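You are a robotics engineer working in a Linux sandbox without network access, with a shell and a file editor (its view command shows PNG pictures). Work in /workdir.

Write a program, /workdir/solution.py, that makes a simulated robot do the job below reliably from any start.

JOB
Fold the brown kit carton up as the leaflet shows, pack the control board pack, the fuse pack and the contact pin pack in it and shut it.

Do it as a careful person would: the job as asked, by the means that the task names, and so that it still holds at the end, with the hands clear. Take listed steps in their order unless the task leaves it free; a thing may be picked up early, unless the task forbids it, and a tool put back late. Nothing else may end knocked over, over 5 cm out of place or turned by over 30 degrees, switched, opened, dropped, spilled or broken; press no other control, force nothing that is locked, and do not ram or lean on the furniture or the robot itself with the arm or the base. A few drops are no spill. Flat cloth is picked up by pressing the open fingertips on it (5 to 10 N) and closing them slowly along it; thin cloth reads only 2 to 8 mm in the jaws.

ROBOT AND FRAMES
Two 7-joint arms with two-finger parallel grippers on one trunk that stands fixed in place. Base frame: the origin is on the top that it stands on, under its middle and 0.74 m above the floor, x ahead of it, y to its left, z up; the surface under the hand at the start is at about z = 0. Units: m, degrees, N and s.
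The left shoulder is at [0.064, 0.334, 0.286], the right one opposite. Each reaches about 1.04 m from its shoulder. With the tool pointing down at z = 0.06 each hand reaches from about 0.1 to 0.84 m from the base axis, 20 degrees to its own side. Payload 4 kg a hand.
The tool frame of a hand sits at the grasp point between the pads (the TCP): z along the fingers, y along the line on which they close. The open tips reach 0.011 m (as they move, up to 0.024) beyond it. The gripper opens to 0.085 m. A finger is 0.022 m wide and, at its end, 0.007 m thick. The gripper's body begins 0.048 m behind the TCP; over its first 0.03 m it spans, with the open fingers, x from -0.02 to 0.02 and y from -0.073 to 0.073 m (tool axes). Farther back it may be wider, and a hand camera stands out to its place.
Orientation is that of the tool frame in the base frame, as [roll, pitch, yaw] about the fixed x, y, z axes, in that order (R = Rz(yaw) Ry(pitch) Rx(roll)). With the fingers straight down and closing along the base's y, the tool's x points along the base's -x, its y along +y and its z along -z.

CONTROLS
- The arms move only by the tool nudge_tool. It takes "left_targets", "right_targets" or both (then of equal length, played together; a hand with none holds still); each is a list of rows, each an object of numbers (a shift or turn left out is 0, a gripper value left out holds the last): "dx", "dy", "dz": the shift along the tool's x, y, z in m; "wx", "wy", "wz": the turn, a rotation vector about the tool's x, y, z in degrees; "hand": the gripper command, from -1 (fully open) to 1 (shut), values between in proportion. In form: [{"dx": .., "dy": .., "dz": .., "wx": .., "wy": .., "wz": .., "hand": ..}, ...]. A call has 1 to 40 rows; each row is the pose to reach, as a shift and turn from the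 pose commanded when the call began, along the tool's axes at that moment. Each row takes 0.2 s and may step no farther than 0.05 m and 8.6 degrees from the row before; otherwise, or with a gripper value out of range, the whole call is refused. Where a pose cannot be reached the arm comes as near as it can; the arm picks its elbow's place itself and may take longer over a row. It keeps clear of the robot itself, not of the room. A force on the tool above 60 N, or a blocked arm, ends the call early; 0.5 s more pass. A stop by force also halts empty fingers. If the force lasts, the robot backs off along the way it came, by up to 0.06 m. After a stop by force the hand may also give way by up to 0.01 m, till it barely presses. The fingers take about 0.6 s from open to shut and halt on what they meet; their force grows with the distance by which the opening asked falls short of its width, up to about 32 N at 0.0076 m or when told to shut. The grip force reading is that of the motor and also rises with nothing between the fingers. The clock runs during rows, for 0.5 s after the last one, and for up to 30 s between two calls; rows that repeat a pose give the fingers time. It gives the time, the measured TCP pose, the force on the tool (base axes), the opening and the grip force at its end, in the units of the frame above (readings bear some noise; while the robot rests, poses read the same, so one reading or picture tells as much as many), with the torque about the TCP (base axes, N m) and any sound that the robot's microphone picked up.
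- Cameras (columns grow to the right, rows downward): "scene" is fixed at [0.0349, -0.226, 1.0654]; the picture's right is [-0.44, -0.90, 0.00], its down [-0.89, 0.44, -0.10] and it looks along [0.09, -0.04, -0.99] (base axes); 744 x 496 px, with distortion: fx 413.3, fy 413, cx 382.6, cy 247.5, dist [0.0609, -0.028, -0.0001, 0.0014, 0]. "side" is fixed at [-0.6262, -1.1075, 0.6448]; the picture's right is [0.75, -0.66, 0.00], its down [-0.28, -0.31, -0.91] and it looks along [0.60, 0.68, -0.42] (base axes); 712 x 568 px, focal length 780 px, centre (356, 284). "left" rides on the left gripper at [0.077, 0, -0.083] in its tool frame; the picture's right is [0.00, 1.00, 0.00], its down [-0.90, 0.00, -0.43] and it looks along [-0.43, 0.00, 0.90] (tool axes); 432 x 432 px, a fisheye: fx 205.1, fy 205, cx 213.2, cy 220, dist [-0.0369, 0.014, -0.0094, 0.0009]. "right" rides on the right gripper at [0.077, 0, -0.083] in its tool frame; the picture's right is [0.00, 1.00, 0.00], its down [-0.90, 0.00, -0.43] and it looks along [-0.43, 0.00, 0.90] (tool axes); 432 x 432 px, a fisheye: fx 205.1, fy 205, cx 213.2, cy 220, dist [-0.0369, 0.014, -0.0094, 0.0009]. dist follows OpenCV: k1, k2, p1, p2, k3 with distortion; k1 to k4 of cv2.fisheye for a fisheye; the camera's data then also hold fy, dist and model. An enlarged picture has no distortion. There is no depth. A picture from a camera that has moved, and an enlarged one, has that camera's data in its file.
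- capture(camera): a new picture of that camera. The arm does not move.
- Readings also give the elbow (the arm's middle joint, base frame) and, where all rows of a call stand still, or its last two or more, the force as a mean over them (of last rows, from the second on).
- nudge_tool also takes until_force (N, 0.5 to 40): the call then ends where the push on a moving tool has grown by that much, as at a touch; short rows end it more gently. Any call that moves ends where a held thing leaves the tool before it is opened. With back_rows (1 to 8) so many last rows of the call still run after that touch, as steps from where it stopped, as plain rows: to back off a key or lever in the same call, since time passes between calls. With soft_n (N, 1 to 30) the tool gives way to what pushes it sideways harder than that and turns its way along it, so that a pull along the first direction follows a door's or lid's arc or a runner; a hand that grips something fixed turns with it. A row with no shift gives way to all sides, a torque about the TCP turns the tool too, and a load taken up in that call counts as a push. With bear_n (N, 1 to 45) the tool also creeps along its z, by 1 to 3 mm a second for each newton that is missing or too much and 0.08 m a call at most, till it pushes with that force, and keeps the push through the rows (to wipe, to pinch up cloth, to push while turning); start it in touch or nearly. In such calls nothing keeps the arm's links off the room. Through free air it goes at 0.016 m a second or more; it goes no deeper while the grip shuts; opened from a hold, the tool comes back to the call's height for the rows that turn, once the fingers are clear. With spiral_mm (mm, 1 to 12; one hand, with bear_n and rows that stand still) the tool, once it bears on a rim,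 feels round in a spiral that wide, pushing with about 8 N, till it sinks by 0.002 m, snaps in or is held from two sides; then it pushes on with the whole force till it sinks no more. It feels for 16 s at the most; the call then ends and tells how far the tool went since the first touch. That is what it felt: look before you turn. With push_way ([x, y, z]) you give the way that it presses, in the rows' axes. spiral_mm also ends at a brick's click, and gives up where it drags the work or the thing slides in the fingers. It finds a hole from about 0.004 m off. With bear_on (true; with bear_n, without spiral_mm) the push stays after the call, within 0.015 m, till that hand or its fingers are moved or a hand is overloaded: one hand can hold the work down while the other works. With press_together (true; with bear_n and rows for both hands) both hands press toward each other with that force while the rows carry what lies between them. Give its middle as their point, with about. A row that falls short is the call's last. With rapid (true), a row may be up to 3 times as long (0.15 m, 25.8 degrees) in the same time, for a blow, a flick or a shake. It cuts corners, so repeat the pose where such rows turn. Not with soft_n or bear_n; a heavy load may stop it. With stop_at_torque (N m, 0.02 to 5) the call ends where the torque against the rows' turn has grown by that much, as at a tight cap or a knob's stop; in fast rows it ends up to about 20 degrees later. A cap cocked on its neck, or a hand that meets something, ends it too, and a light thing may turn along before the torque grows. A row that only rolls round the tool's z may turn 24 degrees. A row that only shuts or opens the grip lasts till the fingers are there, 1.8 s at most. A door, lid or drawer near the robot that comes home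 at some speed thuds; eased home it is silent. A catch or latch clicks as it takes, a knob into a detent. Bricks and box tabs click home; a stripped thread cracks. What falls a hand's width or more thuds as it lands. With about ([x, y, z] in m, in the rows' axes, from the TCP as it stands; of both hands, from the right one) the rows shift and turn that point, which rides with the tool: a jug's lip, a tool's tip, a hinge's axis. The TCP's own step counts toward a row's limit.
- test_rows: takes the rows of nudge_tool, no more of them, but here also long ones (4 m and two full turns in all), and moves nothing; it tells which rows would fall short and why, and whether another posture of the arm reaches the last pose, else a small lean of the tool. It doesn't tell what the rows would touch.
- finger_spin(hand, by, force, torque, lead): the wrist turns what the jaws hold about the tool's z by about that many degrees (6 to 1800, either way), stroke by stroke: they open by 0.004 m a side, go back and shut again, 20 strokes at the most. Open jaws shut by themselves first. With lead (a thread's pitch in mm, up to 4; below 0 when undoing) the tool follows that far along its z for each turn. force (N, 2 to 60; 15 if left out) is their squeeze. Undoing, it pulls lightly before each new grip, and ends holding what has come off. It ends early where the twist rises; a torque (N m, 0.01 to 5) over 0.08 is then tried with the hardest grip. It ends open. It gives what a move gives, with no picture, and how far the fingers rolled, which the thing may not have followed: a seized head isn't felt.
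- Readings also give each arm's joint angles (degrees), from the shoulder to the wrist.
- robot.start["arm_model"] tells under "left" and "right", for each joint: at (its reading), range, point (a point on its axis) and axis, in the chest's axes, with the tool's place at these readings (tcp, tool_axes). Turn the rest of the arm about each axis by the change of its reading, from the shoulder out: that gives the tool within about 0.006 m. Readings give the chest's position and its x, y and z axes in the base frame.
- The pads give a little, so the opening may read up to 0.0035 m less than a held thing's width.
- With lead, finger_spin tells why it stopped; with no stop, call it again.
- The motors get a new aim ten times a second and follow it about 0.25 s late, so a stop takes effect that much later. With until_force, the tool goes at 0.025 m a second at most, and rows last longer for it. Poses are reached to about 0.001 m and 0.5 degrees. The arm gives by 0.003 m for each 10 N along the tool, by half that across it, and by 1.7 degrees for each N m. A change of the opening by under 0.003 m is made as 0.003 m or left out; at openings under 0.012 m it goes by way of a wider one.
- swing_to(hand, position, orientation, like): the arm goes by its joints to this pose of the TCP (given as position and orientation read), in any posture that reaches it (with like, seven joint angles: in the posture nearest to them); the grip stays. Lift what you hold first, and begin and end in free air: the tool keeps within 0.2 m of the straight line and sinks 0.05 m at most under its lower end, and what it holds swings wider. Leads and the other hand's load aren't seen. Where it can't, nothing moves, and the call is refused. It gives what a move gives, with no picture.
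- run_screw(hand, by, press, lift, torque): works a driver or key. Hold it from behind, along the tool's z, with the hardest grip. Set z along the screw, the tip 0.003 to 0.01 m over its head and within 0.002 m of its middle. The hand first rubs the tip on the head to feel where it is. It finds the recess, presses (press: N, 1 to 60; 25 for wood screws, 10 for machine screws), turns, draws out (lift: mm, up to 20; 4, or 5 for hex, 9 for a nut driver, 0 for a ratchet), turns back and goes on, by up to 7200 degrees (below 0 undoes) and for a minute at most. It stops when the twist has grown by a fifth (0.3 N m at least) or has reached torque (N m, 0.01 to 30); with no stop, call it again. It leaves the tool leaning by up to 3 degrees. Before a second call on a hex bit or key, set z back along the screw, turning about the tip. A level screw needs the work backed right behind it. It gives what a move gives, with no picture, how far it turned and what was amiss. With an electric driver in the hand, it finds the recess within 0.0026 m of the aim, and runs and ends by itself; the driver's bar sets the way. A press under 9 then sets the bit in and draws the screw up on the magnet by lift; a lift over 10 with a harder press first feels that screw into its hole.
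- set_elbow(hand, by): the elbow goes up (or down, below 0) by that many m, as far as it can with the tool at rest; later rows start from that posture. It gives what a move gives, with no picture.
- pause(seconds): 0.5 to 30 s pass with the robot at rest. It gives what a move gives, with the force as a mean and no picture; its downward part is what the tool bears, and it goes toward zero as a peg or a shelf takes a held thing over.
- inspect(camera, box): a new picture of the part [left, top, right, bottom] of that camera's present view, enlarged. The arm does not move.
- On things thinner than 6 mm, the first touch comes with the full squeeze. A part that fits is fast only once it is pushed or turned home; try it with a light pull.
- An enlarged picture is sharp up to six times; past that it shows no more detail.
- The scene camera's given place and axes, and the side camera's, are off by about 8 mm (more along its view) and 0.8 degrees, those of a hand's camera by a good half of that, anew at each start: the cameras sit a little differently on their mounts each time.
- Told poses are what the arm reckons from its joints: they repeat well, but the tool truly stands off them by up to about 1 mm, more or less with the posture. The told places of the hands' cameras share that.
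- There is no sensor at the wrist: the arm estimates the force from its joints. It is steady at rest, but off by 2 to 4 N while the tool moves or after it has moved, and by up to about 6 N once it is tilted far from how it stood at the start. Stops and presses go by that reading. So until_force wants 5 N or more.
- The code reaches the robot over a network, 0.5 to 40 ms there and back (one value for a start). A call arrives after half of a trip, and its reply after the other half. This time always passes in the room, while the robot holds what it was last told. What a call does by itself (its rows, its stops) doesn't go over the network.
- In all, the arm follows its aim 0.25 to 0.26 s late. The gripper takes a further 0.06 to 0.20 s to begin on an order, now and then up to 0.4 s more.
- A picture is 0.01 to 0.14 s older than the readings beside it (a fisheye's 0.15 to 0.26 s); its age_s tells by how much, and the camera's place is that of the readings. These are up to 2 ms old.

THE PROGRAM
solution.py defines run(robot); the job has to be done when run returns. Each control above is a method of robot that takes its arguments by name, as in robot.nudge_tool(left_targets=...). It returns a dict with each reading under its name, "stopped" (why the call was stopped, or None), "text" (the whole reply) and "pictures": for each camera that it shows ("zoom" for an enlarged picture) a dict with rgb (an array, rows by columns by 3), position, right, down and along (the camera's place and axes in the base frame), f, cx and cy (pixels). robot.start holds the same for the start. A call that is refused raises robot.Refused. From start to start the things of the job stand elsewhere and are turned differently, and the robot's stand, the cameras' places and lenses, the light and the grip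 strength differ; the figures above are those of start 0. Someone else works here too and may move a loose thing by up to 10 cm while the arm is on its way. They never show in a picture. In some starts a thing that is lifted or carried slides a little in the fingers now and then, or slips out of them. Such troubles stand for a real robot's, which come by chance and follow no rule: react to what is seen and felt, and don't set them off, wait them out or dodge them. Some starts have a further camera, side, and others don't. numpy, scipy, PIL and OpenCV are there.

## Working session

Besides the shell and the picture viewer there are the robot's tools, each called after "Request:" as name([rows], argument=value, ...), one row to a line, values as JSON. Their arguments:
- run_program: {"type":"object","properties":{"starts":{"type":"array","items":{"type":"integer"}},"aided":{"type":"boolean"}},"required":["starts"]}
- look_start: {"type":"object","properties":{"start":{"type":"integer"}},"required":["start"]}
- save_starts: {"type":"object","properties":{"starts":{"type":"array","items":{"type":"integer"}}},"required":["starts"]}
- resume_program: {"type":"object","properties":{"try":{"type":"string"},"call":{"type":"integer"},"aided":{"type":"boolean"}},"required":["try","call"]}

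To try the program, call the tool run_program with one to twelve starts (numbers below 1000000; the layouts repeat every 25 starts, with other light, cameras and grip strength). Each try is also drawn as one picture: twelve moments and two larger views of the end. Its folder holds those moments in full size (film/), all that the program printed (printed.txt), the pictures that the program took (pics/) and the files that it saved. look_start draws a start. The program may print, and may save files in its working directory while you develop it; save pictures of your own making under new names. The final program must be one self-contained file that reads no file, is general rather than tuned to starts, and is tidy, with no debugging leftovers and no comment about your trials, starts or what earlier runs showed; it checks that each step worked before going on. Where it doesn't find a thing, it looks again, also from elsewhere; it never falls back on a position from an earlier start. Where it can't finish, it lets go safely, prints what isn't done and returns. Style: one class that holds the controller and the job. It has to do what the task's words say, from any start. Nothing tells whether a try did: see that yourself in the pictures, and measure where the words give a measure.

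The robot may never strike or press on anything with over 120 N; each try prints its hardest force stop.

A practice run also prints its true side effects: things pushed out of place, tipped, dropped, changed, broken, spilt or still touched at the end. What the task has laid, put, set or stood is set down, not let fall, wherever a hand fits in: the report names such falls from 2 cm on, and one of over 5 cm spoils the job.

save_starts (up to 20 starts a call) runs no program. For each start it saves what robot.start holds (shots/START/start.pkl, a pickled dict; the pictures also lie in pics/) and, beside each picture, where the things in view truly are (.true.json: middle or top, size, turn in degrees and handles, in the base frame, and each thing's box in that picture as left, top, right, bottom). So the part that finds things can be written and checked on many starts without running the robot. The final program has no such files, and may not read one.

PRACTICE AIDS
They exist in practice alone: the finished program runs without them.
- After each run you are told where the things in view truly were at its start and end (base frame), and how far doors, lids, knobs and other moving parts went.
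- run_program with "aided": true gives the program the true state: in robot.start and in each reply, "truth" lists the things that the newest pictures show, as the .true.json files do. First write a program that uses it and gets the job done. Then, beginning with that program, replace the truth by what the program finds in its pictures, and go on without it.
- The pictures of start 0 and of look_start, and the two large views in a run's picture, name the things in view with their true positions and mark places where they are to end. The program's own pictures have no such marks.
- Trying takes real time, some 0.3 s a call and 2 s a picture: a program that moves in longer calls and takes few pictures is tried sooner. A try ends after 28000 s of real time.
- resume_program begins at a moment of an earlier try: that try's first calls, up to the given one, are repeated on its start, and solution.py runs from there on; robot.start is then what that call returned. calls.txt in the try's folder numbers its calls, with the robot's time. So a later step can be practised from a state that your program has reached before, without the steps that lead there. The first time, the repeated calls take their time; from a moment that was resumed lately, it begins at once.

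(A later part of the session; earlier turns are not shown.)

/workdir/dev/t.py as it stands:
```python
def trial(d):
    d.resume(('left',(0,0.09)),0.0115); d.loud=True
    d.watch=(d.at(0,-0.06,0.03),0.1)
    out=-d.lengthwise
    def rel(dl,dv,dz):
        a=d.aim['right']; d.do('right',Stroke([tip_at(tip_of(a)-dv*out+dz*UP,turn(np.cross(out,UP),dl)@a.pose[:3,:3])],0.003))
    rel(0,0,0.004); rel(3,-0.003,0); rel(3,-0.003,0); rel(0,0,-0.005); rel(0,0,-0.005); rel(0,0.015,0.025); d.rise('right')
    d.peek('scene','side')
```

```bash
cd /workdir; ls dev; wc -l dev/p*.py dev/foot_dev.py dev/t.py; cat dev/mk.sh
```

```text
blank.png
common.py
e1.py
fake.py
foot_dev.py
kin.py
lib0.py
log.sh
mk.sh
p0_head.py
p1_motion.py
p3_job.py
s1.png
s2.png
sheet.py
t.py
why.py
zs.py
  167 dev/p0_head.py
  346 dev/p1_motion.py
  233 dev/p3_job.py
   95 dev/foot_dev.py
    8 dev/t.py
  849 total
#!/bin/bash
cd /workdir; cat dev/p0_head.py dev/p1_motion.py $(ls dev/p2_vision.py 2>/dev/null) dev/p3_job.py dev/foot_dev.py dev/${1:-t.py} > solution.py; python3 -m py_compile solution.py
```

```bash
cd /workdir; cat dev/p0_head.py
```

```text
"""Folds the kit carton up as its leaflet shows, packs the three packs in it and shuts it."""
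import re
from collections import namedtuple
from itertools import product

import cv2
import numpy as np
from scipy.optimize import least_squares
from scipy.spatial import cKDTree
from scipy.spatial.transform import Rotation

HANDS = ("left", "right")
OTHER = {"left": "right", "right": "left"}
UP = np.array([0.0, 0.0, 1.0])
WIDE = 0.085                                    # full opening of a gripper
FINGER_WIDTH, FINGER_THICK = 0.022, 0.007
CARD = 0.003                                    # thickness of the card


def _both_halves(half):
    return half + [(-u, v) for u, v in reversed(half)]


def _blank():
    """The flat blank in mm; u runs across it, v from the front wall to the lid.

    For each panel: its parent, a point of its crease, the way from the crease outward, its outline.
    """
    def strip(parent, way, half):
        return parent, (0, half[0][1]), (0, way), _both_halves(half)

    panels = {
        "floor": (None, (0, 0), (0, 1), _both_halves([(91.5, -76.7), (91.5, 76.7)])),
        "front": strip("floor", -1, [(93, -76.7), (93, -124.7)]),
        "rim": strip("front", -1, [(88.7, -124.7), (88.7, -131.2)]),
        "inner": strip("rim", -1, [(88.5, -131.2), (85.7, -176.2), (68, -176.2), (66, -179.5),
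                                   (35, -179.5), (33, -176.2)]),
        "back": strip("floor", 1, [(91.5, 76.7), (91.5, 124.5)]),
        "lid": strip("back", 1, [(87.3, 124.5), (87.3, 267.6)]),
        "flap": strip("lid", 1, [(82, 267.6), (70.7, 307)]),
    }
    for sign, end in ((1, "far"), (-1, "near")):
        for name, parent, crease, way, outline in (
            ("side", "floor", (91.5, 0), (1, 0), [(91.5, -73.5), (139.5, -73.5), (139.5, 73.5), (91.5, 73.5)]),
            ("front ear", end + " side", (116, -73.3), (0, -1),
             [(94.6, -73.3), (137.5, -73.3), (137.5, -111.5), (127.5, -131.7), (94.6, -131.7)]),
            ("back ear", end + " side", (116, 73.3), (0, 1),
             [(94.6, 73.3), (137.5, 73.3), (137.5, 107.5), (127.5, 127.5), (94.6, 127.5)]),
            ("wing", "lid", (87, 210), (1, 0),
             [(87, 131), (95, 132.5), (103, 138), (112, 148), (120, 160), (127, 175), (127, 245.5), (87, 260)]),
        ):
            panels[f"{end} {name}"] = (parent, (sign * crease[0], crease[1]), (sign * way[0], way[1]),
                                       [(sign * u, v) for u, v in outline])
    return panels


Panel = namedtuple("Panel", "parent crease way outline")
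PANELS = {name: Panel(parent, np.array([*crease, 0.0]) / 1000, np.array([*way, 0.0]),
                      np.array([(u, v, 0.0) for u, v in outline]) / 1000)
          for name, (parent, crease, way, outline) in _blank().items()}

# Balls round a hand, in its tool frame: x, y, z, radius, and the share of the opening that adds to y.
HAND_BALLS = np.array(
    [(0, s * y, z, r, s * k) for s in (1, -1) for y, z, r, k in
     ((0.004, 0.010, 0.012, 0.5), (0.008, -0.012, 0.014, 0.5), (0.020, -0.036, 0.020, 0.4), (0.040, -0.062, 0.022, 0.15))]
    + [(0, 0, -0.075, 0.038, 0), (0, 0, -0.12, 0.042, 0), (0, 0, -0.17, 0.044, 0), (0, 0, -0.215, 0.044, 0),
       (0, 0, -0.26, 0.046, 0), (0.082, 0, -0.092, 0.022, 0), (-0.05, 0, -0.066, 0.02, 0), (-0.05, 0, -0.095, 0.02, 0),
       (0.055, 0.025, -0.16, 0.026, 0), (0.055, -0.025, -0.16, 0.026, 0)])
FINGER_BALLS = [0, 1, 4, 5]
ARM_BALLS = [(1, 3, k) for k in (0.3, 0.48, 0.66, 0.84, 1.0)] + [(3, 5, k) for k in (0.2, 0.4, 0.6, 0.8, 1.0)]
RADII = np.r_[HAND_BALLS[:, 3], [0.05] * len(ARM_BALLS)]

Step = namedtuple("Step", "pose width")                  # a tool pose and the opening that goes with it
Stroke = namedtuple("Stroke", "steps pace hold", defaults=[0])   # steps played in one go, then a rest in s
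Move = namedtuple("Move", "hand steps cost tag")         # one way to do a stroke
Plan = namedtuple("Plan", "move joints balls cost")      # that way, with the arm's postures along it


class Stuck(Exception):
    """A step of the job cannot be done."""


def unit(v):
    v = np.asarray(v, float)
    return v / np.linalg.norm(v, axis=-1, keepdims=True)


def turn(axis, degrees):
    return Rotation.from_rotvec(unit(axis) * np.radians(degrees)).as_matrix()


def frame(axes, origin):
    pose = np.eye(4)
    pose[:3, :3], pose[:3, 3] = axes, origin
    return pose


def apply(pose, points):
    return np.asarray(points, float) @ pose[:3, :3].T + pose[:3, 3]


def moved(step, shift):
    return Step(frame(step.pose[:3, :3], step.pose[:3, 3] + shift), step.width)


def tool_axes(closing, lean=(0, 0, 0)):
    """Fingers down and closing along `closing`; then the wrist leans along `lean`, by its length in degrees."""
    y = unit(closing)
    axes = np.column_stack([np.cross(y, -UP), y, -UP])
    size = np.linalg.norm(lean)
    return turn(np.cross(UP, lean), size) @ axes if size > 1e-9 else axes


def tip_length(width):
    """How far the fingertips reach beyond the TCP at this opening."""
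    return 0.024 - 0.057 * (1 - np.sqrt(1 - (width / 0.114 - 0.087) ** 2))


def tip_at(point, axes, width=0.0):
    return Step(frame(axes, np.asarray(point) - tip_length(width) * axes[:, 2]), width)


def tip_of(step):
    return apply(step.pose, (0, 0, tip_length(step.width)))


def tip_corner(axes, toward):
    """From the middle of the shut fingertips to their edge or corner that reaches farthest that way."""
    share = np.clip(unit(toward) @ axes[:, :2] / 0.05, -1, 1)
    return axes[:, :2] @ (share * (FINGER_WIDTH / 2, FINGER_THICK))


def steps_between(a, b, length, degrees=7.0):
    """Even steps from a to b (without a), with the fingertips on a straight line."""
    spin = Rotation.from_matrix(a.pose[:3, :3].T @ b.pose[:3, :3]).as_rotvec()
    start, end = tip_of(a), tip_of(b)
    count = int(max(np.linalg.norm(end - start) / length, np.degrees(np.linalg.norm(spin)) / degrees) - 1e-6) + 1
    return [tip_at(start + k * (end - start), a.pose[:3, :3] @ Rotation.from_rotvec(k * spin).as_matrix(),
                   a.width + k * (b.width - a.width)) for k in np.arange(1, count + 1) / count]


def panel_pose(name, angles):
    """Takes a panel's points in the flat blank to where they are with the creases at these angles."""
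    panel = PANELS[name]
    if panel.parent is None:
        return np.eye(4)
    fold = turn(np.cross(panel.way, UP), angles.get(name, 0.0))
    return panel_pose(panel.parent, angles) @ frame(fold, panel.crease - fold @ panel.crease)


def fill(outline, pitch):
    """Points about `pitch` apart over a flat convex outline."""
    middle = np.mean(outline, axis=0)
    points = [middle[None]]
    rings = int(np.linalg.norm(outline - middle, axis=1).max() / pitch) + 1
    for k in np.arange(1, rings + 1) / rings:
        ring = middle + k * (outline - middle)
        for a, b in zip(ring, np.roll(ring, 1, axis=0)):
            points.append(np.linspace(a, b, int(np.linalg.norm(b - a) / pitch) + 1, endpoint=False))
    return np.concatenate(points)


def settled(angle):
    """Where a crease comes to rest after it was folded this far and held there."""
    return max(0.0, 0.65 * (angle - 12))
```

```bash
cd /workdir; cat dev/p1_motion.py
```

```text
class CartonPacker:
    def __init__(self, robot):
        self.robot = robot
        self.state = robot.start
        self.sounds = []
        self.aim = {hand: self.measured(hand) for hand in HANDS}
        self.arms = {hand: self.read_arm(hand) for hand in HANDS}
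        self.mounts = self.mount_balls()
        self.random = np.random.default_rng(0)
        self.pinning = None          # (hand, spot on the blank) while a hand pins the carton down
        self.carrying = None         # the pack that a hand holds
        self.carton = np.eye(4)      # from the blank's (u, v, up) to the base frame
        self.angles = {}             # crease angles in degrees; 0 where left out
        self.room = []               # points on the things that stand around
        self.packs = {}
        self.update_obstacles()

    # ------------------------------------------------------------------ readings and plain moves

    def note(self, reply):
        self.state = reply
        self.sounds += [line for line in reply["text"].splitlines() if "click" in line]
        return reply

    def measured(self, hand):
        axes = Rotation.from_euler("xyz", self.state[hand + "_orientation"], degrees=True).as_matrix()
        return Step(frame(axes, self.state[hand + "_position"]), min(WIDE, self.state[hand + "_grip_width"]))

    def joints(self, hand):
        return np.radians(self.state[hand + "_joint angles"])

    def lag(self, hand):
        """How far the tool stands off its aim, which tells what pushes on it."""
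        return self.measured(hand).pose[:3, 3] - self.aim[hand].pose[:3, 3]

    def play(self, paths, pace=0.02, **options):
        """Moves the hands through their steps, `pace` m a row at most. Tells whether all were reached."""
        rows = {}
        for hand, steps in paths.items():
            rows[hand] = [row for a, b in zip([self.aim[hand], *steps], steps) for row in steps_between(a, b, pace)]
        first, count = 0, max(map(len, rows.values()))
        while first < count:
            batch = {hand: [steps[min(k, len(steps) - 1)] for k in range(first, min(count, first + 40))]
                     for hand, steps in rows.items()}
            targets = {hand + "_targets": [self.row(hand, step) for step in steps] for hand, steps in batch.items()}
            reply = self.note(self.robot.nudge_tool(**targets, **options))
            short = bool(reply["stopped"]) or "out of reach" in reply["text"]
            for hand, steps in batch.items():
                self.aim[hand] = Step(self.measured(hand).pose, steps[-1].width) if short else steps[-1]
            card_slid = re.search(r"stopped in row (\d+).*held thing left", reply["text"])
            if card_slid and not self.carrying:
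                done = first + int(card_slid[1])
                for hand, steps in rows.items():
                    self.aim[hand] = Step(self.aim[hand].pose, steps[min(done, len(steps)) - 1].width)
                return done >= count or self.play({hand: steps[min(done, len(steps) - 1):] for hand, steps in rows.items()}, pace, **options)
            if short:
                return False
            first += 40
        return True

    def row(self, hand, step):
        change = np.linalg.inv(self.aim[hand].pose) @ step.pose
        spin = Rotation.from_matrix(change[:3, :3]).as_rotvec(degrees=True)
        values = (*change[:3, 3], *spin, np.clip(1 - 2 * step.width / WIDE, -1, 1))
        return dict(zip(("dx", "dy", "dz", "wx", "wy", "wz", "hand"), map(float, values)))

    def grip(self, hand, width):
        step = Step(self.aim[hand].pose, width)
        self.note(self.robot.nudge_tool(**{hand + "_targets": [self.row(hand, step)]}))
        self.aim[hand] = step

    def swing(self, hand, joints):
        pose = self.forward(hand, joints)[0]
        try:
            reply = self.note(self.robot.swing_to(
                hand=hand, position=pose[:3, 3].tolist(), like=np.degrees(joints).tolist(),
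                orientation=Rotation.from_matrix(pose[:3, :3]).as_euler("xyz", degrees=True).tolist()))
        except self.robot.Refused:
            return False
        self.aim[hand] = Step(self.measured(hand).pose if reply["stopped"] else pose, self.aim[hand].width)
        return not reply["stopped"]

    # ------------------------------------------------------------------ kinematics

    def read_arm(self, hand):
        model, chest = self.robot.start["arm_model"][hand], np.array(self.robot.start["chest position"])
        axes = unit(model["axis"])
        cross = np.array([np.cross(axis, -np.eye(3)) for axis in axes])
        low, high = np.radians(model["range"]).T
        return dict(at=np.radians(model["at"]), low=low, high=high, axes=axes, cross=cross, cross2=cross @ cross,
                    points=np.array(model["point"]) + chest,
                    tool=frame(np.array(model["tool_axes"]).T, np.array(model["tcp"]) + chest))

    def forward(self, hand, joints):
        """The tool's pose, and a point and the axis of each joint, for any array of postures."""
        arm = self.arms[hand]
        change = (joints - arm["at"])[..., None, None]
        turns = np.eye(3) + np.sin(change) * arm["cross"] + (1 - np.cos(change)) * arm["cross2"]
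        shape = joints.shape[:-1]
        axes, shift = np.broadcast_to(np.eye(3), shape + (3, 3)), np.zeros(shape + (3,))
        points, ways = [], []
        for k in range(7):
            points.append(axes @ arm["points"][k] + shift)
            ways.append(axes @ arm["axes"][k])
            axes = axes @ turns[..., k, :, :]
            shift = points[-1] - axes @ arm["points"][k]
        pose = np.zeros(shape + (4, 4))
        pose[..., :3, :] = axes @ arm["tool"][:3]
        pose[..., :3, 3] += shift
        pose[..., 3, 3] = 1
        return pose, np.stack(points, -2), np.stack(ways, -2)

    def inverse(self, hand, joints, goals, rounds):
        """Damped least squares from these postures to these poses: the postures, and what each still misses."""
        arm = self.arms[hand]
        for k in range(rounds + 1):
            pose, points, ways = self.forward(hand, joints)
            spin = Rotation.from_matrix(goals[:, :3, :3] @ pose[:, :3, :3].transpose(0, 2, 1)).as_rotvec()
            miss = np.concatenate([goals[:, :3, 3] - pose[:, :3, 3], 0.3 * spin], axis=1)
            if k == rounds:
                return joints, np.linalg.norm(miss, axis=1)
            effect = np.concatenate([np.cross(ways, pose[:, None, :3, 3] - points), 0.3 * ways], axis=2)
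            change = (effect @ np.linalg.solve(effect.transpose(0, 2, 1) @ effect + 1e-4 * np.eye(6), miss[..., None]))[..., 0]
            change *= np.minimum(1, 0.5 / (np.abs(change).max(axis=1, keepdims=True) + 1e-9))
            joints = np.clip(joints + change, arm["low"], arm["high"])

    def first_guesses(self, hand, poses):
        """For each pose a few elbow-up postures to start the search from."""
        arm = self.arms[hand]
        wrist = poses[:, :3, 3] - 0.31 * poses[:, :3, 2] - arm["points"][0]
        bearing = np.arctan2(wrist[:, 1], wrist[:, 0]) * arm["axes"][0, 2]
        guesses = np.radians([(swivel, 30, swivel, 110, 0, 40, roll) for swivel in (-45, -20, 0, 20, 45) for roll in (-90, 90)])
        guesses = np.repeat(guesses[None], len(poses), axis=0)
        guesses[..., 0] += bearing[:, None]
        return np.clip(guesses, arm["low"], arm["high"])

    # ------------------------------------------------------------------ clearance

    def mount_balls(self):
        """The robot's fixed parts as balls (x, y, z, radius): the camera mast and the feet of the arms."""
        mast = [(0, 0, 0.02, 0.05), (0, 0, 0.045, 0.048), (-0.17, 0, 0.8, 0.11)]
        mast += [(x, 0, 0.095, 0.027) for x in (-0.07, -0.04, 0, 0.025, 0.047)]
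        mast += [(-0.26 * (z - 0.1), 0, z, 0.024) for z in np.arange(0.12, 0.75, 0.035)]
        feet = [(*self.arms[hand]["points"][0, :2], z, 0.066) for hand in HANDS for z in np.arange(0.02, 0.31, 0.04)]
        return np.array(mast + feet)

    def carton_points(self, angles=None, pose=None, without=()):
        angles, pose = self.angles if angles is None else angles, self.carton if pose is None else pose
        return np.concatenate([apply(pose @ panel_pose(name, angles), fill(panel.outline, 0.014))
                               for name, panel in PANELS.items() if name not in without])

    def update_obstacles(self, without=()):
        far_away = np.array([[9.0, 9.0, 9.0]])
        self.fixed = cKDTree(np.concatenate([far_away, *self.room, *(self.pack_points(name) for name in self.packs)]))
        card = self.carton_points(without=without)
        self.card = cKDTree(np.concatenate([far_away, card[card[:, 2] > 0.006]]))

    def balls(self, hand, joints, width):
        """Middles of the balls that enclose the arm, for any array of postures."""
        pose, points, _ = self.forward(hand, joints)
        width = np.broadcast_to(width, joints.shape[:-1])[..., None]
        local = np.broadcast_to(HAND_BALLS[:, :3], joints.shape[:-1] + (len(HAND_BALLS), 3)).copy()
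        local[..., 1] += width * HAND_BALLS[:, 4]
        local[..., FINGER_BALLS, 2] += tip_length(width) - 0.024
        on_hand = local @ np.swapaxes(pose[..., :3, :3], -1, -2) + pose[..., None, :3, 3]
        on_arm = np.stack([(1 - k) * points[..., a, :] + k * points[..., b, :] for a, b, k in ARM_BALLS], -2)
        return np.concatenate([on_hand, on_arm], -2)

    def balls_now(self, hand):
        return self.balls(hand, self.joints(hand), self.aim[hand].width)

    def clearance(self, balls, slack=None):
        """Least gap to the room, the carton and the robot's fixed parts.

        With a slack the fingers may touch the table; with one above zero also the carton,
        which the rest of the hand may then come so much nearer to.
        """
        flat = balls.reshape(-1, 3)
        shape = balls.shape[:-1]
        card = self.card.query(flat, distance_upper_bound=0.12)[0].reshape(shape) - RADII
        table = balls[..., 2] - RADII
        if slack is not None:
            table[..., FINGER_BALLS] = 1
        if slack:
            card[..., FINGER_BALLS] = 1
        card = np.minimum(card, table) + (slack or 0)
        fixed = self.fixed.query(flat, distance_upper_bound=0.12)[0].reshape(shape) - RADII
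        square = (flat ** 2).sum(1)[:, None] + (self.mounts[:, :3] ** 2).sum(1) - 2 * flat @ self.mounts[:, :3].T
        mounts = (np.sqrt(np.abs(square)) - self.mounts[:, 3]).min(1).reshape(shape) - RADII
        mounts[..., len(HAND_BALLS)] = 1
        return np.minimum(np.minimum(card, fixed), mounts).min(-1)

    @staticmethod
    def gap(balls, others):
        """Least gap between arms; `others` is one posture's balls."""
        square = (balls ** 2).sum(-1)[..., None] + (others ** 2).sum(-1) - 2 * balls @ others.T
        return (np.sqrt(np.abs(square)) - RADII[:, None] - RADII).min((-1, -2))

    # ------------------------------------------------------------------ planning

    def plans(self, moves, slack=0.012, samples=12):
        """Those of the moves that an arm can follow, with a posture for each, the best first."""
        found = []
        for hand in HANDS:
            own = [move for move in moves if move.hand == hand]
            if not own:
                continue
            arm, count = self.arms[hand], min(samples, max(len(move.steps) for move in own))
            picks = [[move.steps[int(round(k))] for k in np.linspace(0, len(move.steps) - 1, count)] for move in own]
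            poses = np.array([[step.pose for step in steps] for steps in picks])
            widths = np.array([[step.width for step in steps] for steps in picks])
            guesses = self.first_guesses(hand, poses[:, 0])
            which = np.repeat(np.arange(len(own)), guesses.shape[1])
            track = guesses.reshape(-1, 1, 7)
            for k in range(count):
                joints, miss = self.inverse(hand, track[:, -1], poses[which, k], 5 if k else 18)
                room = np.minimum(joints - arm["low"], arm["high"] - joints).min(1)
                good = (miss < 0.002) & (room > np.radians(3))
                track, which = np.concatenate([track, joints[:, None]], axis=1)[good], which[good]
                if not len(which):
                    break
            if not len(which):
                continue
            track = track[:, 1:]
            balls = self.balls(hand, track, widths[which])
            free = self.clearance(balls, slack).min(1)
            room = np.degrees(np.minimum(track - arm["low"], arm["high"] - track).min((1, 2)))
            cost = (np.array([own[k].cost for k in which]) + 2 * np.clip(1 - room / 15, 0, 1) ** 2
                    + 3 * np.clip(1 - free / 0.03, 0, 1) ** 2 + 0.15 * np.abs(np.diff(track, axis=1)).max(2).sum(1)
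                    + 0.1 * np.abs(track[:, 0] - self.joints(hand)).max(1)
                    + 0.3 * np.abs(track[:, :, 2]).max(1) ** 2 + 0.2 * np.abs(track[:, :, 4]).max(1) ** 2)
            kept = {}
            for k in np.argsort(cost):
                alike = kept.setdefault(which[k], [])
                if free[k] > 0.003 and len(alike) < 3 and all(np.abs(track[k, 0] - other).max() > 0.3 for other in alike):
                    alike.append(track[k, 0])
                    found.append(Plan(own[which[k]], track[k], balls[k], cost[k]))
        return sorted(found, key=lambda plan: plan.cost)

    def best_beside(self, plans, hand, others, limit=np.inf):
        """The best of this hand's plans while the other arm takes these postures: (cost, plan)."""
        plans, best = [plan for plan in plans if plan.move.hand == hand], (limit, None)
        for first in range(0, len(plans), 60):
            batch = plans[first:first + 60]
            if batch[0].cost >= best[0]:
                break
            balls = np.array([plan.balls for plan in batch])
            gap = np.min([self.gap(balls, one).min(1) for one in others], axis=0)
            costs = np.where(gap > 0.012, 3 * np.clip(1 - gap / 0.05, 0, 1) ** 2, np.inf) + [plan.cost for plan in batch]
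            if costs.min() < best[0]:
                best = (costs.min(), batch[int(costs.argmin())])
        return best

    def best_pair(self, firsts, seconds):
        """The best two plans that the two arms can carry out side by side: (cost, first, second)."""
        best = (np.inf, None, None)
        for hand in HANDS:
            for first in [plan for plan in firsts if plan.move.hand == hand][:24]:
                cost, second = self.best_beside(seconds, OTHER[hand], first.balls, best[0] - first.cost)
                if second:
                    best = (cost + first.cost, first, second)
        return best

    def route(self, hand, goal, width):
        """Postures to swing through to the goal, clear of everything; None if there are none."""
        arm, start, others = self.arms[hand], self.joints(hand), self.balls_now(OTHER[hand])

        def free(joints):
            balls = self.balls(hand, joints, width)
            return np.minimum(self.clearance(balls), self.gap(balls, others) - 0.01)

        along = np.linspace(0, 1, 17)[:, None]
        at_start, at_goal = free(np.array([start, goal])) - 0.004

        def clear(a, b):
            joints = a[..., None, :] + along * (b - a)[..., None, :]
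            need = np.minimum(0.025, np.minimum(at_start + 0.04 * np.abs(joints - start).max(-1),
                                                at_goal + 0.04 * np.abs(joints - goal).max(-1)))
            return (free(joints) > need).all(-1)

        if clear(start, goal):
            return [goal]
        for spread in (0.15, 0.3, 0.5, 0.7):
            share = self.random.uniform(0, 1, (150, 1))
            vias = start + share * (goal - start) + spread * (self.random.normal(size=(150, 7)) - (0, 0.8, 0, 0.3, 0, 0, 0))
            vias = np.clip(vias, arm["low"] + 0.1, arm["high"] - 0.1)
            vias = vias[free(vias) > 0.03]
            if not len(vias):
                continue
            early, late = vias[clear(start, vias)], vias[clear(vias, goal)]
            pairs = sorted(product(early, late), key=lambda pair: np.linalg.norm(
                np.diff([start, *pair, goal], axis=0), axis=1).sum() + 0.3 * (pair[0] != pair[1]).any())
            for a, b in pairs[:40]:
                if (a == b).all():
                    return [a, goal]
                if clear(a, b):
                    return [a, b, goal]
        return None

    def travel(self, hand, goal, width=None):
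        """Brings the arm to a posture through free air. Tells whether it got there."""
        width = self.aim[hand].width if width is None else width
        for _ in range(4):
            if np.abs(goal - self.joints(hand)).max() < 0.02:
                break
            route = self.route(hand, goal, max(width, self.aim[hand].width) if width else 0.0)
            if route is None:
                return False
            if not width and self.aim[hand].width:
                self.grip(hand, 0.0)
            if all(self.swing_in_parts(hand, joints) for joints in route):
                break
        else:
            return False
        if abs(width - self.aim[hand].width) > 1e-4:
            self.grip(hand, width)
        return True

    def swing_in_parts(self, hand, goal, depth=2):
        if self.swing(hand, goal):
            return True
        return (depth > 0 and not self.state["stopped"]
                and self.swing_in_parts(hand, (self.joints(hand) + goal) / 2, depth - 1)
                and self.swing_in_parts(hand, goal, depth - 1))

    def park(self, hand):
        """Takes the arm up and out to its own side."""
        for bearing in (-15, -45, 10):
            if self.travel(hand, np.r_[np.radians([bearing, 5, 0, 85, 0, 90]), self.joints(hand)[6]]):
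                return True
        return False

    def take_up(self, *plans):
        """Brings each plan's arm to its first posture, moving an arm that is in the way aside."""
        def arrive(plan):
            return self.travel(plan.move.hand, plan.joints[0], plan.move.steps[0].width)

        if all(arrive(plan) for plan in plans) or all(arrive(plan) for plan in plans[::-1]):
            return
        for plan in plans:
            other = OTHER[plan.move.hand]
            if (not self.pinning or self.pinning[0] != other) and self.park(other):
                if arrive(plan) and all(arrive(rest) for rest in plans):
                    return
        raise Stuck("an arm finds no free way to its work")
```

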